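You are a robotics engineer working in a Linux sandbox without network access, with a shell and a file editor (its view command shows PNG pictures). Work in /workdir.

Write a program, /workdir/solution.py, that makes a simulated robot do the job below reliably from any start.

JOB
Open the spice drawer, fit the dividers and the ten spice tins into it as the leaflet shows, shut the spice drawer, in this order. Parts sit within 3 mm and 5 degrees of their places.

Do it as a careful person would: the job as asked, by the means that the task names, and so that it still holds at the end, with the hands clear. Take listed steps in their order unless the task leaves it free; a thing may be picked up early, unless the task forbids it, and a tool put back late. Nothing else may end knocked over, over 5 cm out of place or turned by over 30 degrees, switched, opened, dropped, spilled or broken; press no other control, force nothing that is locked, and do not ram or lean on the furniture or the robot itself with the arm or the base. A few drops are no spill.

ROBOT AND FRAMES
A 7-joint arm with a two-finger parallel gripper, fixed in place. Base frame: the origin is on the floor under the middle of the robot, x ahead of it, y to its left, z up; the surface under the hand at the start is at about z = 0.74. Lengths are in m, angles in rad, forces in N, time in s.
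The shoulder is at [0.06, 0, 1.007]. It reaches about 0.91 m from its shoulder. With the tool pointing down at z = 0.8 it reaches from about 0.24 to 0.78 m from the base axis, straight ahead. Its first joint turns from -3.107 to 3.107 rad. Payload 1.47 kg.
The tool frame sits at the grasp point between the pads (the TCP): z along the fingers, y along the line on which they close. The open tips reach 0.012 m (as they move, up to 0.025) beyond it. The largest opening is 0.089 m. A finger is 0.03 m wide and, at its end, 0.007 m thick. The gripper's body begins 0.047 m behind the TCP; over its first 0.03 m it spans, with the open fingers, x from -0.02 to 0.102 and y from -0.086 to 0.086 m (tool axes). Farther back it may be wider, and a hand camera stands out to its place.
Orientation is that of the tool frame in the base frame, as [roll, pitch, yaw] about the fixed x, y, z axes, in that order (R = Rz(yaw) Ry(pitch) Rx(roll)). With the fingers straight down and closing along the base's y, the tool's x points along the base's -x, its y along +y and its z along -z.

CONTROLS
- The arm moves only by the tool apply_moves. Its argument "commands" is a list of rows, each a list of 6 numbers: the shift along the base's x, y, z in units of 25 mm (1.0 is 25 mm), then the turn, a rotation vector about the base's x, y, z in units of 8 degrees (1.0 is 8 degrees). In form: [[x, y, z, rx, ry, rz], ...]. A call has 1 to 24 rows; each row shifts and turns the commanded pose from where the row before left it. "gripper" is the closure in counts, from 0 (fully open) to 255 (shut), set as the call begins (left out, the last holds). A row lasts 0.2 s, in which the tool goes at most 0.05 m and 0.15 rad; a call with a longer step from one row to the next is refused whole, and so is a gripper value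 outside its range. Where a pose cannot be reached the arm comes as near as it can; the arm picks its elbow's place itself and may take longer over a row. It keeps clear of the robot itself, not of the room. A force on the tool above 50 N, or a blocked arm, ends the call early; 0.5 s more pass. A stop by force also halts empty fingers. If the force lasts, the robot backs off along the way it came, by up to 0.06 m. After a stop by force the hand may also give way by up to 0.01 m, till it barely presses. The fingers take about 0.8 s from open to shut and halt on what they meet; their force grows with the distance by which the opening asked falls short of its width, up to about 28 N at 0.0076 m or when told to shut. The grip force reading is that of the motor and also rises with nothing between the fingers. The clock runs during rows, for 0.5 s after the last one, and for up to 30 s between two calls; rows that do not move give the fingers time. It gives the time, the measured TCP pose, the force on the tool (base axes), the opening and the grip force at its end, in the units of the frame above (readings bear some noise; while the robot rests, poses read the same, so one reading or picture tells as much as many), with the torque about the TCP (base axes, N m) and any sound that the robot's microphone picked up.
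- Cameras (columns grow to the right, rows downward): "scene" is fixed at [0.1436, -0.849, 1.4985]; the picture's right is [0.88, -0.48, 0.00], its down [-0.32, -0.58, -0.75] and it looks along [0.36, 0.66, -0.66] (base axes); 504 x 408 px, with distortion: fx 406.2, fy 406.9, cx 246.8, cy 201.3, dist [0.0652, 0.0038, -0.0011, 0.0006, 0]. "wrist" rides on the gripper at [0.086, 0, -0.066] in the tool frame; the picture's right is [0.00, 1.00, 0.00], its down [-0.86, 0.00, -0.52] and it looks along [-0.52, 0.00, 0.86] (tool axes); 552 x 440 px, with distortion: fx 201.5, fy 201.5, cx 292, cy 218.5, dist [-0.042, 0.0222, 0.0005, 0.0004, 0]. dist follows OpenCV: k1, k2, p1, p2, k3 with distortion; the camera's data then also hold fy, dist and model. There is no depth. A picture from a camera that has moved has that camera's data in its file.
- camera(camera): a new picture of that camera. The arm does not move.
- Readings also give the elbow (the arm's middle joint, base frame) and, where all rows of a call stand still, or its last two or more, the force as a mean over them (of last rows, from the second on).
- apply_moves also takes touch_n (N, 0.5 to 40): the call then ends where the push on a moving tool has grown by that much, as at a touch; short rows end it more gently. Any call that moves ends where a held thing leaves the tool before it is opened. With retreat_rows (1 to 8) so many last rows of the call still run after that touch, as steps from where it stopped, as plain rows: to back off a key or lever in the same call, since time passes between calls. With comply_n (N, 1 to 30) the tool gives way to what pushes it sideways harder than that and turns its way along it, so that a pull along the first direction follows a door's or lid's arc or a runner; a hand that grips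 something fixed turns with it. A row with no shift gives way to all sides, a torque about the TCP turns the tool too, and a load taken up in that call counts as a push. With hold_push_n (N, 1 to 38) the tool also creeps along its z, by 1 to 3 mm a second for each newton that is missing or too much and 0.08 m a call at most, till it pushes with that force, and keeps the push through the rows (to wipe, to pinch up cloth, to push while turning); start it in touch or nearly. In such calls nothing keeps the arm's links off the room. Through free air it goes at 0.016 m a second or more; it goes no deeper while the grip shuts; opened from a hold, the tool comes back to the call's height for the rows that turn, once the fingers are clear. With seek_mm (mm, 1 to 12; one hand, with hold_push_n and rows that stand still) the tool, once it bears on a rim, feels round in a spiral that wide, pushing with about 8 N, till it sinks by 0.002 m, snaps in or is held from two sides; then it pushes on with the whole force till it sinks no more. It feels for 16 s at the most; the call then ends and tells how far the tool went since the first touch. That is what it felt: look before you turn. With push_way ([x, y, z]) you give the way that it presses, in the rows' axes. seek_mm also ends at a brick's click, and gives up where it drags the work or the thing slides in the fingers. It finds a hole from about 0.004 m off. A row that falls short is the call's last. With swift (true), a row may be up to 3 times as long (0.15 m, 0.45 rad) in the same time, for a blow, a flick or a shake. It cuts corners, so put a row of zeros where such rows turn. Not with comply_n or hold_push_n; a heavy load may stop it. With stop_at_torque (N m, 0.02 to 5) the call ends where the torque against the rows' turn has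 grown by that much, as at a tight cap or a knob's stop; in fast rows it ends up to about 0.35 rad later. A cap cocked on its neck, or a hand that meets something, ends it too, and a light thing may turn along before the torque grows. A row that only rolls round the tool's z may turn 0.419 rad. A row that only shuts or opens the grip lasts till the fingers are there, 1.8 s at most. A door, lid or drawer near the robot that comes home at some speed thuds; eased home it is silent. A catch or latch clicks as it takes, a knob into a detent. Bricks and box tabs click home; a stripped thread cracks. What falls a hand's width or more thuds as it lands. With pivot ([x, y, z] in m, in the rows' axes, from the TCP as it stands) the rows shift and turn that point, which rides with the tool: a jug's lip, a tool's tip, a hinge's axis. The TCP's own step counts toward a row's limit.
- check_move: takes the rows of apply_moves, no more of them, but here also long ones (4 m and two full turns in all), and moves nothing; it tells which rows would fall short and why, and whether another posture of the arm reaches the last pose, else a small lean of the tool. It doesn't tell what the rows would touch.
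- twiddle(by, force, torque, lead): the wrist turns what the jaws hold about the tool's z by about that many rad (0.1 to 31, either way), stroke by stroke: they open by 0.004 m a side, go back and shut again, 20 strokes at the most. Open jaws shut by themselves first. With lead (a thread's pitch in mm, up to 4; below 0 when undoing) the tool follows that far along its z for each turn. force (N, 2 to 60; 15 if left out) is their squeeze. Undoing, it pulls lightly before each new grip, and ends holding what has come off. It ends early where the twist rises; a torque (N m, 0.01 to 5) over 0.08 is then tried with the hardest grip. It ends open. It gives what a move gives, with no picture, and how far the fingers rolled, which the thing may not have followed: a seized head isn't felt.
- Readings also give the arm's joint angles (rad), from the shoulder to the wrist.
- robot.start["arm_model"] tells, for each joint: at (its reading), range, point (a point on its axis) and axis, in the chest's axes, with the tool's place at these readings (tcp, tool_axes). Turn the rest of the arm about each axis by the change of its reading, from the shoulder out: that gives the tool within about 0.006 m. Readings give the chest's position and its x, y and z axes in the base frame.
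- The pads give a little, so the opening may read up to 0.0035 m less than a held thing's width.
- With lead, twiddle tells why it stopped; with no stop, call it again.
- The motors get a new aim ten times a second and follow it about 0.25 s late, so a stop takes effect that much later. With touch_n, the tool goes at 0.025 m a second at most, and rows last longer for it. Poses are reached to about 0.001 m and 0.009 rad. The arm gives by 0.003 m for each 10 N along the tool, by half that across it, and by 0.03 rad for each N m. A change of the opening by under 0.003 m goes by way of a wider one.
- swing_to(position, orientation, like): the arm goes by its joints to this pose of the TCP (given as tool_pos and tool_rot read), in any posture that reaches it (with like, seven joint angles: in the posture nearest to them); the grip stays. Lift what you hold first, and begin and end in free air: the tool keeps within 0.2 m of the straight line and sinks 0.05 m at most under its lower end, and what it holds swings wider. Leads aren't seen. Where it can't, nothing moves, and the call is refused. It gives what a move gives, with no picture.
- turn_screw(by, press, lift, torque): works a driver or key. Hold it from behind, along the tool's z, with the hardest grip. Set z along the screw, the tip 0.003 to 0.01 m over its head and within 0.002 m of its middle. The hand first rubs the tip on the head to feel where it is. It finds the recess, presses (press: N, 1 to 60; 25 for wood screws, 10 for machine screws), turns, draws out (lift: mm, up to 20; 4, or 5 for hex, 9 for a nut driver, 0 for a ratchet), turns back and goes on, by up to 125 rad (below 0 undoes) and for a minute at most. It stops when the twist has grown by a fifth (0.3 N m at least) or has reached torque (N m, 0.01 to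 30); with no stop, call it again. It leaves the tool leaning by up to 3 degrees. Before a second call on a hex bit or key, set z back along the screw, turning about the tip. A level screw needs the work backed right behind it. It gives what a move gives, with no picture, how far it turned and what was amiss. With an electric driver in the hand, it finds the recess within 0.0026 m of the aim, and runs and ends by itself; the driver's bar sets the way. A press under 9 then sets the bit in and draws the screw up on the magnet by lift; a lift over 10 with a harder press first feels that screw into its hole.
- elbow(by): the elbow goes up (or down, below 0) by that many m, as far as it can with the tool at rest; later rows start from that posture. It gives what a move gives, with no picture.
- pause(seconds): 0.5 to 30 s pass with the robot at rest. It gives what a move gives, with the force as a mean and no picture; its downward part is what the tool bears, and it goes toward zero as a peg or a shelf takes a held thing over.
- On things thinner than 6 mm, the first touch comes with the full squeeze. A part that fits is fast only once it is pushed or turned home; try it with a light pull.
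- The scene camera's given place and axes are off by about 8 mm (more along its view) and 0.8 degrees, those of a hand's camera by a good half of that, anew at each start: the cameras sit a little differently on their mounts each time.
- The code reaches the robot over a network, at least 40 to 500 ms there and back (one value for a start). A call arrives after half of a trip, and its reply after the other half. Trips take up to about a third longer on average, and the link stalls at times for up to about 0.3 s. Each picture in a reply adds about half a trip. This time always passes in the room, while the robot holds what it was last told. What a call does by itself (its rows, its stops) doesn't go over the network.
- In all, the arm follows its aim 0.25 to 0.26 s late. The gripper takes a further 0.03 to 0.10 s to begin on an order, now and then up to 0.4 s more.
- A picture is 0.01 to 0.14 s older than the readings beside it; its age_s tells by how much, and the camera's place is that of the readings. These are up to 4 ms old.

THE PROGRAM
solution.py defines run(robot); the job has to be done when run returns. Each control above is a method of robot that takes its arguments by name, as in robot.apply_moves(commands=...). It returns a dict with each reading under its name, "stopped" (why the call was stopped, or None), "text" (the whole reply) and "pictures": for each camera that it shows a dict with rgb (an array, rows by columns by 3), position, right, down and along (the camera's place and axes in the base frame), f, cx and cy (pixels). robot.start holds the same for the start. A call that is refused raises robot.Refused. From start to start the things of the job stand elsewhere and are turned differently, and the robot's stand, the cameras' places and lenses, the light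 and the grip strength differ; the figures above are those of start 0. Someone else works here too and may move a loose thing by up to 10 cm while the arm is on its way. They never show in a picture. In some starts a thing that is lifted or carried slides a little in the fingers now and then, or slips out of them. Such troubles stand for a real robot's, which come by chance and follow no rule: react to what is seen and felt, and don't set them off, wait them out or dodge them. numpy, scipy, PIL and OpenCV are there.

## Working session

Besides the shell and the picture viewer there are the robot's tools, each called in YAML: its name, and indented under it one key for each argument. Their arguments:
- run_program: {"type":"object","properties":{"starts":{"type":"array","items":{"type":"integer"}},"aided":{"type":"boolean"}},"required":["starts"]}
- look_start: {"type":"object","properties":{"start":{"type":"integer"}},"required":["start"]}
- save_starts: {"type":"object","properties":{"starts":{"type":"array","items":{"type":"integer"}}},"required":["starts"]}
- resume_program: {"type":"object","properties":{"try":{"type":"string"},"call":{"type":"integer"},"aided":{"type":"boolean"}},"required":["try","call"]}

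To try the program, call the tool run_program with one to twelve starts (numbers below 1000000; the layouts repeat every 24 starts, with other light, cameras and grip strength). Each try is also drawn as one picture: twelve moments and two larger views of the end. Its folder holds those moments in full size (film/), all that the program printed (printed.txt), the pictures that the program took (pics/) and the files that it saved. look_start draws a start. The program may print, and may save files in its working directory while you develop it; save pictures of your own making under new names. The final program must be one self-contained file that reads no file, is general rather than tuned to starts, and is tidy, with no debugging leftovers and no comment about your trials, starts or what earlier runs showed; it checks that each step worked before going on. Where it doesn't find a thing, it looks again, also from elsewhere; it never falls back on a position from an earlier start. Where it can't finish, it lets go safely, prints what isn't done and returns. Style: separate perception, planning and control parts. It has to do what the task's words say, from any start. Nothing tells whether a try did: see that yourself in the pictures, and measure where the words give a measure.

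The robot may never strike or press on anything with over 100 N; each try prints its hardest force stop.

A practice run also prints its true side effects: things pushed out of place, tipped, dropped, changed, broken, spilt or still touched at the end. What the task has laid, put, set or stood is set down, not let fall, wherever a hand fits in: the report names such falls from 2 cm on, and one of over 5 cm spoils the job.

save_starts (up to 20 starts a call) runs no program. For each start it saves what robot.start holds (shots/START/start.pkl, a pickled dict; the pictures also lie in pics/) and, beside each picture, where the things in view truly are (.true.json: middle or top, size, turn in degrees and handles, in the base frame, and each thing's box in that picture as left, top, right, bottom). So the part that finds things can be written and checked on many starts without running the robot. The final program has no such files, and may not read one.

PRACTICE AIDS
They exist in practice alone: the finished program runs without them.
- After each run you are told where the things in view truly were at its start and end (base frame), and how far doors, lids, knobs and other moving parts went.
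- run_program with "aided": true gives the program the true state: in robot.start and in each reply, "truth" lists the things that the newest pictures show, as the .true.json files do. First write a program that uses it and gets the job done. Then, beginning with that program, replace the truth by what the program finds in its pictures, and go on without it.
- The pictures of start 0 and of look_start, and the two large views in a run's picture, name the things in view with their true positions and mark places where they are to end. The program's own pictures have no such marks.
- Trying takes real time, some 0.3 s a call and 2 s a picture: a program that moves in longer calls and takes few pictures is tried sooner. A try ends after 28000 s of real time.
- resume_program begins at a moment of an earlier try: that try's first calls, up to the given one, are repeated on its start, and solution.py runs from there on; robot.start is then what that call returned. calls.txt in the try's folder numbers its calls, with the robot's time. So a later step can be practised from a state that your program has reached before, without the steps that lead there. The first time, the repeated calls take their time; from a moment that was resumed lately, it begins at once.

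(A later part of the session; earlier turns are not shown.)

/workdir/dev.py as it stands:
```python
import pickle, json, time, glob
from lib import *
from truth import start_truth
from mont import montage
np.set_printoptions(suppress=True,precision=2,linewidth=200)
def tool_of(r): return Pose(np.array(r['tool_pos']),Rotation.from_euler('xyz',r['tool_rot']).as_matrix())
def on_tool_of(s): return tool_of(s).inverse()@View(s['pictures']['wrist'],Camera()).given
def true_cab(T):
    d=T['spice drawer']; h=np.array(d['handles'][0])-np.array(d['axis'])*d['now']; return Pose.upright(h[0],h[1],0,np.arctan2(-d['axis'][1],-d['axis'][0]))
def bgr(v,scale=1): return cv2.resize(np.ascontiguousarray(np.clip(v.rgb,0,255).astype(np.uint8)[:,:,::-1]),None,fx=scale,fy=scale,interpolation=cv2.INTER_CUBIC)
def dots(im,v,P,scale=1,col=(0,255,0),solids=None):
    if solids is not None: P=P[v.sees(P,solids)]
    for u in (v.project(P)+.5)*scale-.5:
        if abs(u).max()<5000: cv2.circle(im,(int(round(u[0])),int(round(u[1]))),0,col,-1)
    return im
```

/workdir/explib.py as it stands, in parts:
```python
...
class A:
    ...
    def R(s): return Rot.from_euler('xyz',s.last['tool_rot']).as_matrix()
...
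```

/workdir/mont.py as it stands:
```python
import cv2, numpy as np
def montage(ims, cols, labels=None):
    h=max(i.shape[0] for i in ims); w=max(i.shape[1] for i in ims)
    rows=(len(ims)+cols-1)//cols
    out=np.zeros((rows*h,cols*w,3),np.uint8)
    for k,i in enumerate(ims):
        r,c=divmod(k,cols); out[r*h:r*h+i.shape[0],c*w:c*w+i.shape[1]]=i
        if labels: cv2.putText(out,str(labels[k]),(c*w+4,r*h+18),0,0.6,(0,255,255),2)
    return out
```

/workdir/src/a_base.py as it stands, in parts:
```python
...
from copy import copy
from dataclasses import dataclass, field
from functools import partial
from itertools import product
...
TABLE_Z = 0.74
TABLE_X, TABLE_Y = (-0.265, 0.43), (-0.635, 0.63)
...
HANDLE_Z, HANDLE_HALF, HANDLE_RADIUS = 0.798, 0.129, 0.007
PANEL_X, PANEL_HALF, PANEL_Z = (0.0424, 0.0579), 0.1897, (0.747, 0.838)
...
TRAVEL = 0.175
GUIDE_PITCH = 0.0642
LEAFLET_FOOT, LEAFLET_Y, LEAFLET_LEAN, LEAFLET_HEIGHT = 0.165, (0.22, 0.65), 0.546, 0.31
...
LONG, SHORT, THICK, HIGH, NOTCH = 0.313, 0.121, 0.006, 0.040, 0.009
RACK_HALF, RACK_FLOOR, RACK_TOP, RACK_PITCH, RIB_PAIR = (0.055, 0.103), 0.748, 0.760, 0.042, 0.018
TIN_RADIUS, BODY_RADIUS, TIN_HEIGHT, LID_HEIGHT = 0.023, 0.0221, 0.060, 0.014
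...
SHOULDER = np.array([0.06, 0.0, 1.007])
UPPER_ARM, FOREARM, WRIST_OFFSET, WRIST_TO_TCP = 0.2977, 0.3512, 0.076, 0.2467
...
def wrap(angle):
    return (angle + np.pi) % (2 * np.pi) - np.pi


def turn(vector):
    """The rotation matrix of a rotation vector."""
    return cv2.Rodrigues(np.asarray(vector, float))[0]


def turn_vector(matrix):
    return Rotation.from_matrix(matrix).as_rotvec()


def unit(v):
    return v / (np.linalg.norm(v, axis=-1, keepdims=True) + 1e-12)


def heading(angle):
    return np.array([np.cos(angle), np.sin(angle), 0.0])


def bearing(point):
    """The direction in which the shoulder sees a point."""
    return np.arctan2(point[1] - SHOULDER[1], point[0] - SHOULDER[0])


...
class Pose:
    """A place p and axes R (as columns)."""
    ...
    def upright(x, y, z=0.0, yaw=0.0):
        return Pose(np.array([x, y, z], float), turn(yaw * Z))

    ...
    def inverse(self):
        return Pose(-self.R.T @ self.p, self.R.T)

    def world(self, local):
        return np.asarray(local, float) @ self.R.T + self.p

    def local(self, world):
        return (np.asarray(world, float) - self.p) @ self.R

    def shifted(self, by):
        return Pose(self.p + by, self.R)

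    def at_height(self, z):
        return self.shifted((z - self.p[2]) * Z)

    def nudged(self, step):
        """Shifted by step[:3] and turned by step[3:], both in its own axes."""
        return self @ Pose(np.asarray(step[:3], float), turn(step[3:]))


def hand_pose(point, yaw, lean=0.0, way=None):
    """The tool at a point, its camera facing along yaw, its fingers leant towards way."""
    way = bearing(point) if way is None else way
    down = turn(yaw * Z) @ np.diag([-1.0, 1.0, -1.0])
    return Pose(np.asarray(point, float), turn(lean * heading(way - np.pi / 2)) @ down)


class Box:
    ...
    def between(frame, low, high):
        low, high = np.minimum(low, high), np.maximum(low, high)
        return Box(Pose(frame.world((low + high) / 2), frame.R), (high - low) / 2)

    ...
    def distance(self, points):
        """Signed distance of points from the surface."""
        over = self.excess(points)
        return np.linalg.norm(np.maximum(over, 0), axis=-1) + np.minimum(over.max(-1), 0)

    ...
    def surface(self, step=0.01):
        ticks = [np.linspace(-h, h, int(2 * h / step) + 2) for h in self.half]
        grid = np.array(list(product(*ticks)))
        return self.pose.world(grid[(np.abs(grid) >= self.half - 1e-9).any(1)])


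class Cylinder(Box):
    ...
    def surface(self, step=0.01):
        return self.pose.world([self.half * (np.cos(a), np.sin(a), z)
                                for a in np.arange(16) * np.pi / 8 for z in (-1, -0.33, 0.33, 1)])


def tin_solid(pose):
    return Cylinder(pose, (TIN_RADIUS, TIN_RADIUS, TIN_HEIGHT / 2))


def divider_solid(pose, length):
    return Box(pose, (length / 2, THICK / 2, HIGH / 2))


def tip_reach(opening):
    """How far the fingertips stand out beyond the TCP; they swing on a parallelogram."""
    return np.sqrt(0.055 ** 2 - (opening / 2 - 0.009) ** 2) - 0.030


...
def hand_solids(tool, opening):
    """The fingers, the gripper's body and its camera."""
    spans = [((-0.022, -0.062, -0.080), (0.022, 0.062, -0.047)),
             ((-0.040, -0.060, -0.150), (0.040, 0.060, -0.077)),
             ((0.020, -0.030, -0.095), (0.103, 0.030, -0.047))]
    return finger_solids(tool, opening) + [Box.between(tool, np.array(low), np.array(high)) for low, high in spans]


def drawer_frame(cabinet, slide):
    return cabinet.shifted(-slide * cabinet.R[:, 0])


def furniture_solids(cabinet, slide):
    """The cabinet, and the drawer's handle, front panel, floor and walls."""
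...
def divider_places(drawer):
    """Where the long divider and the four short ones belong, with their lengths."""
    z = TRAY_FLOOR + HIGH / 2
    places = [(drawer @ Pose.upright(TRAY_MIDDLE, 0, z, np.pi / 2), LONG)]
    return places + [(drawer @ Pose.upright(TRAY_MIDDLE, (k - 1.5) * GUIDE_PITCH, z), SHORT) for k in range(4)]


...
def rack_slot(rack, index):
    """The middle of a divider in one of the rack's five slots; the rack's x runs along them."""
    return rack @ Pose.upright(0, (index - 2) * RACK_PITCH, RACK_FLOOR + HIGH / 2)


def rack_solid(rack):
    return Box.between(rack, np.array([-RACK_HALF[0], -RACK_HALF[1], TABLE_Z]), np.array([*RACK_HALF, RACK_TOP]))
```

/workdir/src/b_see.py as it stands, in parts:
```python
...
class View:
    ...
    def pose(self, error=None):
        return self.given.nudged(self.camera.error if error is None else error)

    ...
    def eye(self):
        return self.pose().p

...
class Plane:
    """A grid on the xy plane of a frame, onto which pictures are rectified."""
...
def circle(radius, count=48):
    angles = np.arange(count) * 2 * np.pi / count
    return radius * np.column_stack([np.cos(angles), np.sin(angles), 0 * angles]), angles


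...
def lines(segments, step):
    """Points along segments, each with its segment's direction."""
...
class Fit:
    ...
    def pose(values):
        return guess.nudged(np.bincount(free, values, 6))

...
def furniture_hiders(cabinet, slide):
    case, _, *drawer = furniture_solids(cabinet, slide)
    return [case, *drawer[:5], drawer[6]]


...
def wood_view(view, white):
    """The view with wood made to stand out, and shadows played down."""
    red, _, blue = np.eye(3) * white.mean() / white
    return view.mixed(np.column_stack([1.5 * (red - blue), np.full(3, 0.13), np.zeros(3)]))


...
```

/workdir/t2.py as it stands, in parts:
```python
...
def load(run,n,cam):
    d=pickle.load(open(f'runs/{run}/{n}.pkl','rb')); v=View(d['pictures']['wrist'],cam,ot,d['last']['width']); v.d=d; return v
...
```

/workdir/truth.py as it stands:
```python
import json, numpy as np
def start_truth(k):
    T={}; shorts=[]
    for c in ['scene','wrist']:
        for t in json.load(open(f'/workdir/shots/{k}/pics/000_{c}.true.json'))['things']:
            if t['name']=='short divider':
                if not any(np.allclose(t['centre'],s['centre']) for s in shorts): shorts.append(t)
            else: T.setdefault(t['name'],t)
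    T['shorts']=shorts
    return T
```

```bash
cd /workdir; sed -i 's/np.full(3, 0.13), np.zeros(3)/np.full(3, 0.07), np.zeros(3)/' src/b_see.py
cat > src/c_plan.py <<'E'

# ======================================================================================
# Planning: what is known of the table
# ======================================================================================

@dataclass
class World:
    cabinet: Pose = None
    slide: float = 0.0
    white: np.ndarray = None                        # the table's colour in the wrist camera
    tins: dict = field(default_factory=dict)        # name: pose
    rack: Pose = None
    racked: dict = field(default_factory=lambda: {0: SHORT, 1: SHORT, 2: SHORT, 3: SHORT, 4: LONG})
    fitted: set = field(default_factory=set)        # indices into divider_places

    @property
    def drawer(self):
        return drawer_frame(self.cabinet, self.slide)

    def rack_solids(self):
        if self.rack is None:
            return []
        return [rack_solid(self.rack)] + [divider_solid(rack_slot(self.rack, slot), length) for slot, length in self.racked.items()]

    def fitted_solids(self):
        return [divider_solid(*place) for k, place in enumerate(divider_places(self.drawer)) if k in self.fitted]

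    def tin_solids(self, without=()):
        return [tin_solid(pose) for name, pose in self.tins.items() if name not in without]

    def hiders(self, without=()):
        """What may stand between a camera and a part."""
        return furniture_hiders(self.cabinet, self.slide) + self.fitted_solids() + self.tin_solids(without)

    def obstacles(self, without=()):
        return (furniture_solids(self.cabinet, self.slide) + surroundings(self.cabinet) + self.rack_solids()
                + self.fitted_solids() + self.tin_solids(without))

    def opened(self):
        return replace(self, slide=TRAVEL)


def surroundings(cabinet):
    """Room for the leaflet, and for whatever stands beyond the table's ends."""
    spans = [((LEAFLET_FOOT - 0.03, LEAFLET_Y[0], TABLE_Z), (TABLE_X[1], LEAFLET_Y[1], 0.86)),
             ((LEAFLET_FOOT + 0.04, LEAFLET_Y[0], TABLE_Z), (TABLE_X[1], LEAFLET_Y[1], 1.02))]
    spans += [((TABLE_X[0], s * 0.72, TABLE_Z), (TABLE_X[1], s * 0.9, 0.95)) for s in (-1, 1)]
    return [Box.between(cabinet, np.array(low), np.array(high)) for low, high in spans]


class HeightMap:
    """How high things stand around the robot, each widened by a margin."""
    STEP, HALF = 0.002, 1.1

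    def __init__(self, solids, margin):
        self.heights = np.full((int(2 * self.HALF / self.STEP),) * 2, TABLE_Z, np.float32)
        for points in sorted((solid.surface(0.1) for solid in solids), key=lambda points: points[:, 2].max()):
            widened = (points[:, None] + circle(margin, 12)[0]).reshape(-1, 3)
            cv2.fillConvexPoly(self.heights, cv2.convexHull(self.cells(widened)), float(points[:, 2].max()))

    def cells(self, points):
        return np.clip(np.round((points[..., :2] + self.HALF) / self.STEP), 0, len(self.heights) - 1).astype(np.int32)

    def headroom(self, points):
        """The least height of these points over what stands beneath them."""
        cells = self.cells(points)
        return float((points[..., 2] - self.heights[cells[..., 1], cells[..., 0]]).min())


# ======================================================================================
# Planning: reach and ways
# ======================================================================================

def wrist_joints(tool):
    """Where the arm's last axis begins, and the joint before it when that is nearest to the shoulder."""
    axis = tool.R[:, 2]
    root = tool.p - WRIST_TO_TCP * axis
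    inward = SHOULDER - root
    return root, root + WRIST_OFFSET * unit(inward - axis * (inward @ axis))


def within_reach(tool):
    return np.linalg.norm(wrist_joints(tool)[1] - SHOULDER) < UPPER_ARM + FOREARM - 0.017


@lru_cache(maxsize=None)
def hand_points(opening):
    return np.vstack([solid.surface(0.007) for solid in hand_solids(Pose(np.zeros(3), np.eye(3)), opening)])


def arm_points(tool, opening):
    """Points on the hand, and on the underside of the wrist and the forearm."""
    root, joint = wrist_joints(tool)
    spine = lines([(tool.world((0, 0, -0.17)), root), (root, joint), (joint, (joint + SHOULDER) / 2)], 0.025)[0]
    under = np.vstack([circle(0.055 * np.cos(a), 12)[0] - 0.055 * np.sin(a) * Z for a in (0, 0.7, 1.3)])
    return np.vstack([tool.world(hand_points(round(opening, 3))), (spine[:, None] + under).reshape(-1, 3)])


def hand_angles(tool):
    """The yaw along which the hand's camera faces, and the hand's lean as a rotation vector."""
    axis = np.cross(-Z, tool.R[:, 2])
    lean = unit(axis) * np.arctan2(np.linalg.norm(axis), -tool.R[2, 2])
    facing = -(turn(-lean) @ tool.R)[:, 0]
    return np.arctan2(facing[1], facing[0]), lean


def twist(tool):
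    """About what the arm's last joint reads; it is 0 where the camera faces the shoulder."""
    return wrap(bearing(tool.p) - hand_angles(tool)[0] - np.pi)


def way_between(start, goal, stride):
    """Poses from start to goal, turning the way that keeps the last joint within its range."""
    (yaw, lean), (_, last_lean) = hand_angles(start), hand_angles(goal)
    swing = wrap(bearing(goal.p) - bearing(start.p)) - (twist(goal) - twist(start))
    count = max(1, np.linalg.norm(goal.p - start.p) / stride, (abs(swing) + np.linalg.norm(last_lean - lean)) / 0.14)
    shares = np.linspace(0, 1, int(np.ceil(count)) + 1)[1:]
    return [Pose(start.p + s * (goal.p - start.p), turn(lean + s * (last_lean - lean)) @ hand_pose(start.p, yaw + s * swing).R)
            for s in shares]


def plan_route(start, goal, opening, obstacles, load=None):
    """Up, across and down, no higher than the hand and its load (points in the tool's frame) need."""
    heights = HeightMap(obstacles, 0.018)
    level = max(start.p[2], goal.p[2])
    if np.linalg.norm((goal.p - start.p)[:2]) < 0.012 and np.linalg.norm(turn_vector(goal.R @ start.R.T)) < 0.1:
        return [start.at_height(level), goal.at_height(level), goal]
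    across = [start.at_height(level), *way_between(start.at_height(level), goal.at_height(level), 0.015)]
    room = min(heights.headroom(arm_points(tool, opening) if load is None else np.vstack([arm_points(tool, opening), tool.world(load)]))
               for tool in across)
    level += max(0.0, 0.012 - room)
    return [start.at_height(level), goal.at_height(level), goal]


def viewpoint(point, yaw):
    """The hand at a point, leant outward and drawn in as far as its reach demands."""
    for inward in np.arange(0, 0.5, 0.02):
        for lean in (0, 0.15, 0.3):
            tool = hand_pose(point - inward * heading(bearing(point)), yaw, lean)
            if within_reach(tool):
                return tool
    return tool


def view_over(point, height, twisted=0.0):
    """A pose from which the wrist camera looks down on a point."""
    yaw = bearing(point) + np.pi - twisted
    return viewpoint(np.array([*point[:2], height]) + 0.2 * (TABLE_Z + 0.14 - height) * heading(yaw), yaw)


# ======================================================================================
# Planning: grasps and places
# ======================================================================================

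TIN_OPENING, TIN_RELEASE, DIVIDER_OPENING, DIVIDER_RELEASE, HANDLE_OPENING = 0.064, 0.054, 0.028, 0.018, 0.036
CELL_GRIP, TABLE_GRIP, DIVIDER_GRIP = 0.0125, 0.024, 0.016   # how far the fingertips reach below a part's top
HOVER = 0.06


def first_clear(candidates, opening, obstacles):
    """The first of these tool poses that can be reached from above, with ample room if possible."""
    candidates = [tool for tool in candidates
                  if abs(twist(tool)) < 2.1 and within_reach(tool) and within_reach(tool.shifted(0.09 * Z))]
    for margin in (0.012, 0.006, 0.003) if candidates else ():
        heights = HeightMap(obstacles, margin)
        for tool in candidates:
            if heights.headroom(arm_points(tool, opening)) > min(margin, 0.008):
                return tool
    return None


def pinch(top, yaw, lean, depth, width):
    """The tool whose pads close on a part to a depth below a point on its top, leant about the closing axis."""
    tool = hand_pose(top, yaw, lean, yaw + np.pi)
    return tool.shifted(-depth / 2 * Z - (tip_reach(width) - depth / 2) * tool.R[:, 2])


def yaws_about(point):
    """Yaws for the hand, those that twist the wrist least first."""
    return [bearing(point) + np.pi + angle for angle in sorted(np.radians(np.arange(-120, 121, 7.5)), key=abs)]


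def upright_tin_grasp(world, name, depth):
    top = world.tins[name].p + TIN_HEIGHT / 2 * Z
    return first_clear([pinch(top, yaw, 0, depth, 2 * TIN_RADIUS) for yaw in yaws_about(top)], TIN_OPENING, world.obstacles([name]))


def any_tin_grasp(world, name):
    """A grasp for moving a tin about the table, leant no more than it takes to reach it."""
    top, obstacles = world.tins[name].p + TIN_HEIGHT / 2 * Z, world.obstacles([name])
    for lean in np.radians([0, 10, -10, 20, -20, 30, -30, 40, 47, 54, 60]):
        for depth in (TABLE_GRIP, CELL_GRIP):
            grasp = first_clear([pinch(top, yaw, lean, depth, 2 * TIN_RADIUS) for yaw in yaws_about(top)], TIN_OPENING, obstacles)
            if grasp is not None:
                return grasp
    return None


def handle_grasp(world):
    """From above and in front, so that the hand stays clear of the cabinet's top."""
    tool = hand_pose(world.drawer.world((0, 0, HANDLE_Z)), world.cabinet.yaw - np.pi / 2, 0.45, world.cabinet.yaw)
    return tool.shifted(-0.008 * tool.R[:, 2])


def drawer_sweep(cabinet):
    """The room that the drawer, and the fingers on its handle, pass through."""
    spans = [((PANEL_X[0] - TRAVEL, -PANEL_HALF, TABLE_Z), (PANEL_X[1], PANEL_HALF, PANEL_Z[1])),
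             ((-TRAVEL - HANDLE_RADIUS, -HANDLE_HALF - HANDLE_RADIUS, TABLE_Z), (0, HANDLE_HALF + HANDLE_RADIUS, PANEL_Z[1])),
             ((-TRAVEL - 0.075, -0.025, TABLE_Z), (0, 0.025, PANEL_Z[1]))]
    return [Box.between(cabinet, np.array(low), np.array(high)) for low, high in spans]


def blocks_drawer(cabinet, solids, margin=0.007):
    points = np.vstack([solid.surface(0.005) for solid in solids])
    return min(box.distance(points).min() for box in drawer_sweep(cabinet)) < margin


def tins_to_move(world):
    """The tins that block the drawer or that an upright hand cannot take beside the open drawer, nearest first."""
    names = [name for name, pose in world.tins.items()
             if blocks_drawer(world.cabinet, [tin_solid(pose)]) or upright_tin_grasp(world.opened(), name, CELL_GRIP) is None]
    return sorted(names, key=lambda name: np.linalg.norm(world.tins[name].p - SHOULDER))


def parking_places(world, name):
    """Free places for a tin within easy reach: roomy ones first, and among them the near ones."""
    spots = Plane(world.cabinet.at_height(TABLE_Z + TIN_HEIGHT / 2), (TABLE_X[0] + 0.045, 0.2),
                  (TABLE_Y[0] + 0.055, TABLE_Y[1] - 0.055), 0.01).points.reshape(-1, 3)
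    fixed = np.min([solid.distance(spots) for solid in drawer_sweep(world.cabinet) + world.opened().obstacles(world.tins)], 0)
    loose = np.min([np.ones(len(spots))] + [solid.distance(spots) for solid in world.tin_solids([name])], 0)
    room = np.minimum(fixed, loose)
    reach = np.linalg.norm((spots - SHOULDER)[:, :2], axis=1)
    cost = np.linalg.norm(spots - world.tins[name].p, axis=1) + 40 * np.maximum(0.05 - room, 0)
    usable = np.flatnonzero((room > 0.036) & (reach < 0.675) & (reach > 0.33))
    return [Pose.upright(*spots[k]) for k in usable[np.argsort(cost[usable])]]


def plan_parking(world, name, held):
    """The tool pose at which to set a held tin down on the table; held is the tin in the tool's frame."""
    obstacles = world.obstacles([name])
    for place in parking_places(world, name)[:60]:
        tool = first_clear([Pose.upright(*place.p, yaw) @ held.inverse() for yaw in yaws_about(place.p)], TIN_RELEASE, obstacles)
        if tool is not None and upright_tin_grasp(replace(world.opened(), tins={**world.tins, name: place}), name, CELL_GRIP):
            return tool
    return None


def rack_shift(world):
    """How far along its length the rack has to go to clear the drawer."""
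    for shift in np.arange(0, 0.2, 0.005):
        moved = replace(world, rack=world.rack @ Pose.upright(0, shift))
        if not blocks_drawer(world.cabinet, moved.rack_solids(), 0.012 if shift else 0.005):
            break
    return shift


def divider_grasp(pose, length, obstacles, offsets=None):
    """From above. A short divider is taken by its half away from the camera, as the long one will cross its middle."""
    offsets = offsets or ((0, GUIDE_PITCH) if length == LONG else (GUIDE_PITCH / 2,))
    yaws = sorted((pose.yaw, pose.yaw + np.pi), key=lambda yaw: abs(twist(hand_pose(pose.p, yaw))))
    return first_clear([pinch(pose.p + HIGH / 2 * Z + offset * heading(yaw), yaw, lean, DIVIDER_GRIP, THICK)
                        for lean in np.radians([0, 8, 15, 22, 30]) for yaw in yaws for offset in offsets], DIVIDER_OPENING, obstacles)
E
sed -i 's/^from dataclasses import dataclass, field$/from dataclasses import dataclass, field, replace/; s/^from functools import partial$/from functools import lru_cache, partial/' src/a_base.py
cat src/a_base.py src/b_see.py src/c_plan.py > lib.py
cat > t10.py <<'E'
from dev import *
def true_world(k):
    T=start_truth(k); cab=true_cab(T); w=World(cab)
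    w.tins={n[:-4]:Pose.upright(*t['centre']) for n,t in T.items() if n.endswith('tin')}
    L=np.array(T['long divider']['centre']); S=sorted([np.array(s['centre']) for s in T['shorts']],key=lambda c:-np.linalg.norm(c-L))
    v=L-S[0]; yaw=np.arctan2(v[1],v[0])-np.pi/2
    w.rack=Pose.upright(*(L-2*RACK_PITCH*unit(v))[:2],0,yaw); return w
if __name__=='__main__':
  for k in range(24):
    w=true_world(k); t=time.time(); out=[]
    sh=rack_shift(w); w.rack=w.rack@Pose.upright(0,sh)
    for it in range(15):
        todo=tins_to_move(w)
        if not todo: break
        for n in todo:
            g=any_tin_grasp(w,n)
            if g is not None: break
        else: out.append('NOGRASP '+str(todo)); break
        held=g.inverse()@Pose.upright(*w.tins[n].p,hand_angles(g)[0])
        p=plan_parking(w,n,held)
        if p is None: out.append('NOPARK '+n); break
        q=p@held; out.append(f"{n[:3]}:{np.degrees(np.linalg.norm(hand_angles(g)[1])):.0f}/{np.degrees(twist(g)):.0f}/{np.linalg.norm(q.p-w.tins[n].p)*100:.0f}cm"); w.tins[n]=Pose.upright(*q.p)
    w.slide=TRAVEL; dv=[]
    for slot in (4,3,2,1,0):
        L=w.racked.pop(slot); ps=rack_slot(w.rack,slot); g=divider_grasp(ps,L,w.obstacles())
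        dv.append('NONE' if g is None else f"{np.degrees(np.linalg.norm(hand_angles(g)[1])):.0f}/{np.degrees(twist(g)):.0f}/{g.local(ps.p)[0]*1e3:.0f}")
    print(k,len(w.tins),'shift',round(sh,3),' '.join(out),'|',' '.join(dv),round(time.time()-t,1))
E
python t10.py
```

```text
0 10 shift 0.0 pap:0/0/16cm cur:0/0/15cm pep:0/7/3cm cin:10/8/5cm tur:30/0/21cm sum:47/0/39cm | 0/64/0 0/65/32 0/63/32 0/61/32 0/58/32 3.1
1 10 shift 0.0 cin:0/0/18cm sal:0/0/15cm sum:0/0/4cm bas:0/0/26cm tur:20/-53/13cm | 0/66/0 0/67/32 0/65/32 0/63/32 8/61/30 3.5
2 10 shift 0.01 sal:0/0/21cm cur:0/0/5cm cin:0/0/20cm pap:0/-7/16cm pep:0/-7/8cm NOGRASP ['poppy seed'] | 0/21/0 0/19/32 0/15/32 0/11/32 0/7/32 5.8
3 10 shift 0.02 pep:0/0/18cm sum:0/0/10cm sal:0/0/26cm pop:0/120/3cm | NONE 0/81/32 0/81/32 0/80/32 8/79/30 3.0
4 10 shift 0.035 tur:0/0/17cm sal:0/0/13cm pap:0/0/25cm | 0/60/0 0/61/32 0/59/32 0/57/32 30/55/22 2.8
5 10 shift 0.045 bas:0/0/4cm cin:0/0/22cm sum:0/-60/2cm pap:0/-30/19cm pep:10/0/3cm sal:54/-76/6cm | 0/44/0 0/44/32 0/40/32 0/37/32 0/33/32 5.5
6 10 shift 0.0 sum:0/0/19cm sal:0/120/5cm cin:0/0/18cm | 8/40/62 8/35/30 0/32/32 0/29/32 0/26/32 2.2
7 10 shift 0.0 pap:0/0/7cm sal:0/-38/20cm pep:0/113/4cm pop:20/68/9cm | 0/25/0 0/22/32 0/19/32 0/14/32 0/10/32 2.8
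8 10 shift 0.075 pep:0/0/5cm cur:0/0/25cm tur:0/15/13cm sal:10/0/7cm pap:20/0/19cm | 0/39/0 0/38/32 0/34/32 0/30/32 NONE 3.6
9 10 shift 0.05 bas:0/0/6cm tur:0/0/18cm cin:0/15/19cm | NONE 22/64/25 0/62/32 0/61/32 NONE 2.5
10 10 shift 0.045 sal:0/0/12cm pop:0/0/18cm tur:0/0/13cm pep:10/0/3cm min:10/30/11cm cur:10/0/8cm | 0/58/0 0/58/32 0/56/32 0/53/32 0/49/32 3.7
11 10 shift 0.0 sum:0/0/17cm cin:0/0/3cm sal:0/120/13cm tur:10/0/4cm pep:10/0/5cm pop:40/-30/29cm | 0/55/64 0/51/32 0/48/32 0/45/32 0/42/32 3.9
12 10 shift 0.0 sal:0/0/15cm tur:0/38/7cm sum:0/0/24cm cur:0/-30/17cm | 0/39/0 0/37/32 0/34/32 0/31/32 0/27/32 2.9
13 10 shift 0.0 cin:0/-30/17cm cur:0/0/13cm bas:0/120/5cm sum:0/7/23cm | 0/55/0 0/55/32 0/53/32 0/50/32 0/47/32 2.9
14 10 shift 0.0 cin:0/0/4cm pep:0/0/19cm pap:0/0/18cm sal:0/-15/4cm bas:0/120/15cm tur:20/0/8cm | 0/54/0 0/54/32 0/51/32 0/49/32 0/45/32 3.7
15 10 shift 0.0 sum:0/0/20cm bas:0/52/22cm sal:0/105/10cm tur:0/0/2cm cur:40/-76/6cm pep:20/0/9cm | 0/55/0 0/55/32 0/52/32 0/49/32 22/46/25 4.8
16 10 shift 0.0 cur:0/0/20cm sal:0/0/13cm pap:0/0/15cm sum:10/0/4cm min:47/0/21cm | 0/36/0 0/34/32 0/31/32 0/27/32 0/23/32 3.5
17 10 shift 0.0 bas:0/0/11cm cin:0/0/5cm pop:0/38/22cm sum:0/0/18cm cur:0/113/2cm sal:54/-30/21cm | 0/20/0 0/17/32 0/13/32 0/9/32 0/5/32 4.2
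18 10 shift 0.025 sal:0/0/9cm cur:0/-37/25cm bas:0/15/5cm pop:10/0/6cm tur:20/0/18cm | 0/49/0 0/49/32 0/46/32 0/42/32 NONE 3.2
19 10 shift 0.05 pap:0/0/10cm pop:10/0/3cm sal:20/0/17cm | 0/68/0 0/69/32 0/68/32 0/66/32 8/65/30 2.3
20 10 shift 0.07 pep:0/0/21cm bas:0/0/14cm cin:0/-15/10cm cur:10/0/3cm min:20/0/14cm | 0/40/0 0/39/32 0/35/32 0/32/32 0/27/32 3.8
21 10 shift 0.015 bas:0/-22/24cm pap:0/0/18cm | 0/70/0 0/72/32 0/70/32 0/69/32 8/-120/30 1.6
22 10 shift 0.0 cur:0/0/8cm | 0/55/0 0/55/32 0/52/32 0/50/32 0/47/32 1.0
23 10 shift 0.0 bas:0/0/15cm pop:0/0/11cm pap:0/120/12cm min:30/0/15cm | 0/33/0 0/31/32 0/26/32 0/21/32 0/16/32 2.8
```

```bash
cd /workdir; python - <<'E'
s=open('src/c_plan.py').read()
def sub(a,b,new):
    global s
    s=s[:s.index(a)]+new+s[s.index(b):] if b else s[:s.index(a)]+new
s=s.replace("UPPER_ARM + FOREARM - 0.017","UPPER_ARM + FOREARM - 0.011")
s=s.replace('''@lru_cache(maxsize=None)
def hand_points''','''def drawn_in(tool):
    """The pose, moved towards the robot as far as its reach demands."""
    while not within_reach(tool) and np.linalg.norm((tool.p - SHOULDER)[:2]) > 0.3:
        tool = tool.shifted(-0.003 * heading(bearing(tool.p)))
    return tool


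@lru_cache(maxsize=None)
def hand_points''')
sub("def plan_route(","def view_over(",'''def plan_route(start, goal, opening, obstacles, load=np.zeros((0, 3))):
    """Up, across and down, no higher than the hand and its load (points in the tool's frame) need."""
    level = max(start.p[2], goal.p[2])
    if np.linalg.norm((goal.p - start.p)[:2]) > 0.012 or np.linalg.norm(turn_vector(goal.R @ start.R.T)) > 0.1:
        heights = HeightMap(obstacles, 0.018)
        across = [start.at_height(level), *way_between(start.at_height(level), goal.at_height(level), 0.015)]
        room = min(heights.headroom(np.vstack([arm_points(tool, opening), tool.world(load)])) for tool in across)
        level += max(0.0, 0.012 - room)
    return [drawn_in(tool) for tool in (start.at_height(level), goal.at_height(level), goal)]


def viewpoint(point, yaw):
    """The hand at a point, leant outward and drawn in if it is out of reach."""
    tools = [hand_pose(point, yaw, lean) for lean in (0, 0.15, 0.3)]
    return next(filter(within_reach, tools), drawn_in(tools[-1]))


''')
s=s.replace("abs(twist(tool)) < 2.1 and within_reach(tool) and within_reach(tool.shifted(0.09 * Z))","abs(twist(tool)) < 1.9 and within_reach(tool) and within_reach(tool.shifted(0.03 * Z))")
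sub("def pinch(","def yaws_about(",'''def pinch(top, yaw, lean, depth, width, roll=0.0):
    """The tool whose pads close on a part to a depth below a point on its top, leant about the closing axis."""
    tool = hand_pose(top, yaw, lean, yaw + np.pi).nudged((0, 0, 0, roll, 0, 0))
    return tool.shifted(-depth / 2 * Z - (tip_reach(width) - depth / 2) * tool.R[:, 2])


''')
s=s.replace("np.arange(-120, 121, 7.5)","np.arange(-105, 106, 7.5)")
sub("def any_tin_grasp(","def handle_grasp(",'''def any_tin_grasp(world, name):
    """A grasp for moving a tin about the table, leant no more than it takes to reach it."""
    top, obstacles = world.tins[name].p + TIN_HEIGHT / 2 * Z, world.obstacles([name])
    postures = product(np.radians([0, 10, -10, 20, -20, 30, -30, 37, 44, 51, 58]), np.radians([0, 7, -7, 13, -13]))
    for lean, roll in sorted(postures, key=lambda pair: abs(pair[0]) + 3.5 * abs(pair[1])):
        grasp = first_clear([pinch(top, yaw, lean, depth, 2 * TIN_RADIUS, roll) for depth in (TABLE_GRIP, CELL_GRIP)
                             for yaw in yaws_about(top)], TIN_OPENING, obstacles)
        if grasp is not None:
            return grasp
    return None


''')
sub("def rack_shift(",None,'''def divider_grasp(pose, length, obstacles):
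    """From above. A short divider is taken by its half away from the camera, as the long one will cross its middle."""
    offsets = (0, GUIDE_PITCH) if length == LONG else (0.031, 0.024, 0.036)
    yaws = sorted((pose.yaw, pose.yaw + np.pi), key=lambda yaw: abs(twist(hand_pose(pose.p, yaw))))
    for lean in np.radians([0, 7, 14]):
        grasp = first_clear([pinch(pose.p + HIGH / 2 * Z + offset * heading(yaw), yaw, lean, DIVIDER_GRIP, THICK)
                             for yaw in yaws for offset in offsets], DIVIDER_OPENING, obstacles)
        if grasp is not None:
            return grasp
    return None


def racked_grasp(world, slot):
    others = replace(world, racked={k: length for k, length in world.racked.items() if k != slot})
    return divider_grasp(rack_slot(world.rack, slot), world.racked[slot], others.obstacles())


def rack_grasp(rack):
    """The tool on the pair of ribs in the rack's middle."""
    yaw = min((rack.yaw, rack.yaw + np.pi), key=lambda yaw: abs(twist(hand_pose(rack.p, yaw))))
    return pinch(rack.p + (RACK_TOP - rack.p[2]) * Z, yaw, 0, 0.008, RIB_PAIR)


def plan_rack_place(world):
    """The nearest place at which the rack clears the drawer and leaves every divider within grasp, or None."""
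    moves = product(np.arange(-0.08, 0.081, 0.01), np.arange(-0.06, 0.141, 0.01), np.radians([0, 12, -12, 24, -24]))
    staying = surroundings(world.cabinet) + world.tin_solids()
    for x, y, yaw in sorted(np.round(list(moves), 6).tolist(), key=lambda move: np.hypot(*move[:2]) + 0.1 * abs(move[2])):
        trial, moved = replace(world.opened(), rack=world.rack @ Pose.upright(x, y, 0, yaw), tins={}), any((x, y, yaw))
        corners = np.vstack([solid.corners() for solid in trial.rack_solids()])
        if blocks_drawer(world.cabinet, trial.rack_solids(), 0.014 if moved else 0.005):
            continue
        if moved and (world.cabinet.local(corners[:8])[:, 0].min() < TABLE_X[0] + 0.01
                      or min(solid.distance(corners).min() for solid in staying) < 0.01):
            continue
        if all(racked_grasp(trial, slot) for slot in sorted(trial.racked, reverse=True)):
            return trial.rack
    return None
''')
open('src/c_plan.py','w').write(s)
s=open('t10.py').read()
s=s.replace("sh=rack_shift(w); w.rack=w.rack@Pose.upright(0,sh)","r=plan_rack_place(w); sh=np.r_[w.rack.local(r.p)[:2]*1e3,np.degrees(r.yaw-w.rack.yaw)].round(); tr=time.time()-t; w.rack=r").replace("round(sh,3)","sh,round(tr,1)")
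s=s.replace("{np.degrees(twist(g)):.0f}/{np.linalg.norm(q.p","{np.degrees(twist(g)):.0f}/r{np.degrees(g.R[2,1]):.0f}/{np.linalg.norm(q.p")
open('t10.py','w').write(s)
E
cat src/a_base.py src/b_see.py src/c_plan.py > lib.py; python t10.py
```

```text
0 10 shift [0. 0. 0.] 0.2 pap:0/0/r0/16cm cur:0/0/r0/15cm pep:0/7/r0/3cm cin:10/8/r-0/5cm tur:30/0/r0/21cm sum:44/0/r0/39cm | 0/64/0 0/65/31 0/63/31 0/61/31 0/58/31 3.6
1 10 shift [0. 0. 0.] 0.2 cin:0/0/r0/18cm sal:0/0/r0/15cm sum:0/0/r0/4cm bas:0/0/r0/26cm tur:20/-53/r-0/13cm | 0/66/0 0/67/31 0/65/31 0/63/31 0/61/31 4.2
2 10 shift [10. 10.  0.] 0.3 sal:0/0/r0/21cm cur:0/0/r0/5cm cin:0/0/r0/20cm pap:0/-7/r0/16cm pep:0/-7/r0/8cm pop:7/67/r-7/15cm | 0/21/0 0/18/31 0/14/31 0/11/31 0/6/31 4.5
3 10 shift [-10.  20.   0.] 0.5 pep:0/0/r0/18cm sum:0/0/r0/10cm sal:0/0/r0/26cm pop:0/0/r0/3cm | 0/85/64 0/82/31 0/81/31 0/81/31 0/80/31 3.3
4 10 shift [-20.  30.   0.] 1.3 tur:0/0/r0/17cm sal:0/0/r0/13cm pap:0/0/r0/25cm | 0/62/0 0/62/31 0/60/31 0/58/31 7/56/34 3.9
5 10 shift [-0. 50.  0.] 2.5 bas:0/0/r0/4cm cin:0/0/r0/22cm sum:0/-60/r0/2cm pap:0/-30/r0/19cm sal:7/75/r-7/6cm | 0/45/0 0/44/31 0/41/31 0/37/31 0/33/24 6.4
6 10 shift [0. 0. 0.] 0.2 sum:0/0/r0/19cm sal:0/0/r0/5cm cin:0/0/r0/18cm | 0/39/64 0/35/31 0/32/31 0/29/31 0/26/31 2.3
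7 10 shift [0. 0. 0.] 0.2 pap:0/0/r0/7cm sal:0/-38/r0/20cm pep:0/105/r0/4cm pop:10/68/r0/9cm | 0/25/0 0/22/31 0/18/31 0/14/31 0/10/31 3.0
8 10 shift [10. 80.  0.] 10.1 pep:0/0/r0/5cm cur:0/0/r0/25cm tur:0/15/r0/13cm sal:10/0/r0/7cm pap:20/0/r0/19cm | 0/39/0 0/37/31 0/34/31 0/30/31 0/25/24 13.2
9 10 shift [ 0. 50. 12.] 7.9 bas:0/0/r0/6cm tur:0/0/r0/18cm cin:0/15/r0/19cm | 14/56/59 7/52/29 0/50/31 0/48/31 0/45/31 9.9
10 10 shift [-20.  40.   0.] 2.3 sal:0/0/r0/22cm pop:0/0/r0/18cm tur:0/0/r0/13cm min:10/30/r-0/11cm cur:10/0/r0/8cm | 0/59/0 0/60/31 0/57/31 0/54/31 0/50/31 5.2
11 10 shift [0. 0. 0.] 0.2 sum:0/0/r0/17cm cin:0/0/r0/3cm sal:0/-68/r0/13cm pep:10/0/r0/5cm pop:30/-23/r0/29cm | 0/51/0 0/51/31 0/48/31 0/45/31 0/42/31 3.3
12 10 shift [0. 0. 0.] 0.2 sal:0/0/r0/15cm tur:0/38/r0/7cm sum:0/0/r0/24cm cur:0/-30/r0/17cm | 0/39/0 0/37/31 0/34/31 0/31/31 0/27/31 3.2
13 10 shift [0. 0. 0.] 0.2 cin:0/-30/r0/17cm cur:0/0/r0/13cm bas:0/0/r0/5cm sum:0/7/r0/23cm | 0/55/0 0/55/31 0/53/31 0/50/31 0/47/24 3.5
14 10 shift [0. 0. 0.] 0.2 cin:0/0/r0/4cm pep:0/0/r0/19cm pap:0/0/r0/18cm sal:0/-15/r0/4cm bas:0/0/r0/15cm tur:20/0/r0/8cm | 0/54/0 0/54/31 0/51/31 0/48/31 0/45/31 4.7
15 10 shift [0. 0. 0.] 0.3 sum:0/0/r0/20cm bas:0/52/r0/22cm sal:0/105/r0/10cm cur:10/68/r-0/6cm pep:20/0/r0/9cm | 0/55/0 0/55/31 0/52/31 0/49/31 14/46/32 3.8
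16 10 shift [0. 0. 0.] 0.2 cur:0/0/r0/20cm sal:0/0/r0/13cm pap:0/0/r0/15cm sum:10/0/r-0/4cm min:44/0/r-0/21cm | 0/36/0 0/34/31 0/31/31 0/27/31 0/23/31 3.6
17 10 shift [0. 0. 0.] 0.2 bas:0/0/r0/11cm cin:0/0/r0/5cm pop:0/38/r0/22cm sum:0/0/r0/18cm cur:0/97/r0/2cm sal:51/-30/r0/21cm | 0/20/0 0/17/31 0/13/31 0/9/31 0/5/31 4.2
18 10 shift [-20.  30.   0.] 2.2 sal:0/0/r0/9cm cur:0/-37/r0/24cm bas:0/15/r0/5cm pop:10/0/r-0/6cm tur:10/0/r0/18cm | 0/51/0 0/51/31 0/48/31 0/44/31 14/41/32 5.2
19 10 shift [-30.  40.   0.] 2.7 pap:0/0/r0/10cm sal:20/0/r0/14cm | 0/70/0 0/72/31 0/70/31 0/69/31 0/67/31 4.2
20 10 shift [10. 70.  0.] 6.6 pep:0/0/r0/21cm bas:0/0/r0/14cm cin:0/-15/r0/10cm min:20/0/r0/14cm | 0/40/0 0/38/31 0/35/31 0/31/31 0/27/36 9.4
21 10 shift [-10.  10.   0.] 0.3 bas:0/-22/r0/24cm pap:0/0/r0/18cm | 0/71/0 0/72/31 0/71/31 0/69/31 0/68/31 1.9
22 10 shift [0. 0. 0.] 0.2 cur:0/0/r0/8cm | 0/55/0 0/55/31 0/52/31 0/50/31 0/47/31 1.2
23 10 shift [0. 0. 0.] 0.2 bas:0/0/r0/15cm pop:0/0/r0/11cm pap:0/-23/r0/12cm min:30/0/r-0/15cm | 0/33/0 0/30/31 0/26/31 0/21/31 0/16/31 3.0
```

```bash
cd /workdir; python - <<'E'
from dev import *
for k in list(range(24)):
    s=pickle.load(open(f'shots/{k}/start.pkl','rb')); t=tool_of(s)
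    print(k,true_cab(start_truth(k)).local(t.p),np.array(s['joint angles']),round(twist(t),2),t.R[2,2].round(3))
print(s.keys()); print(s['pictures']['wrist'].keys())
E
```

```text
0 [-0.15  0.29  1.12] [ 0.51 -0.08 -0.    1.69  0.    1.53 -2.63] -2.63 -1.0
1 [-0.19 -0.18  1.11] [-1.7  -0.96  0.75  2.06  0.61  1.83  2.11] 2.82 -1.0
2 [-0.19  0.17  1.07] [ 1.14 -0.28 -0.54  2.   -0.14  1.38 -2.49] -2.62 -1.0
3 [-0.27  0.19  1.08] [ 1.   -0.16  0.01  1.88  0.    1.42 -2.13] -2.13 -1.0
4 [-0.17 -0.13  1.14] [ 1.19 -0.82 -0.75  1.93 -0.54  1.84 -2.67] 3.0 -1.0
5 [-0.1  -0.16  1.04] [-0.7  -0.29  0.44  2.08  0.12  1.32  2.84] 2.95 -1.0
6 [-0.23  0.3   1.04] [ 1.76  0.11  0.    1.71  0.    1.33 -1.38] -1.38 -1.0
7 [-0.22  0.18  1.05] [ 1.4  -0.41  0.    2.2   0.    1.35 -1.74] -1.74 -1.0
8 [-0.22 -0.06  1.13] [-0.62 -0.48  0.26  2.    0.12  1.61  2.77] 2.9 -1.0
9 [-0.22 -0.37  1.13] [ 1.44 -0.71 -0.7   1.98 -0.44  1.72 -2.34] -2.83 -1.0
10 [-0.08 -0.04  1.04] [-0.86 -0.2   0.55  2.02  0.11  1.29  2.79] 2.88 -1.0
11 [-0.17 -0.17  1.04] [-0.79 -0.27  0.38  2.08  0.1   1.32  2.69] 2.78 -1.0
12 [-0.3   0.23  1.09] [ 1.01 -0.39  0.    2.08  0.    1.45 -2.13] -2.12 -1.0
13 [-0.12  0.06  1.13] [ 1.21 -0.39 -0.53  1.91 -0.19  1.58 -2.43] -2.62 -1.0
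14 [-0.03 -0.06  1.04] [ 0.69  0.    0.01  1.83  0.    1.31 -2.44] -2.44 -1.0
15 [-0.2  -0.06  1.09] [-1.95 -1.29  0.73  2.1   0.81  2.07  1.9 ] 2.89 -1.0
16 [-0.22  0.23  1.08] [ 0.73 -0.22 -0.05  1.96 -0.01  1.4  -2.46] -2.48 -1.0
17 [-0.21 -0.22  1.07] [-0.69 -0.23  0.06  1.99  0.01  1.38  2.51] 2.52 -1.0
18 [-0.17 -0.06  1.07] [-0.61 -0.52  0.28  2.21  0.14  1.43  2.75] 2.89 -1.0
19 [-0.17  0.14  1.04] [ 1.26 -0.11  0.01  1.95  0.    1.3  -1.87] -1.86 -1.0
20 [-0.16 -0.06  1.07] [ 1.23 -0.92 -0.83  2.15 -0.63  1.69 -2.58] 3.04 -1.0
21 [-0.17  0.2   1.06] [ 0.7  -0.17 -0.    1.96  0.    1.35 -2.44] -2.44 -1.0
22 [-0.17  0.17  1.06] [ 0.72 -0.22 -0.06  2.   -0.01  1.36 -2.48] -2.49 -1.0
23 [-0.2   0.23  1.11] [ 1.15 -0.55 -0.48  2.08 -0.24  1.56 -2.4 ] -2.66 -1.0
dict_keys(['stopped', 'text', 'time', 'tool_pos', 'tool_rot', 'wrist_force', 'wrist_torque', 'width', 'gripper_force', 'joint angles', 'elbow', 'chest position', 'chest axes', 'pictures', 'arm_model'])
dict_keys(['position', 'right', 'down', 'along', 'f', 'cx', 'cy', 'fy', 'dist', 'model', 'age_s', 'rgb'])
```

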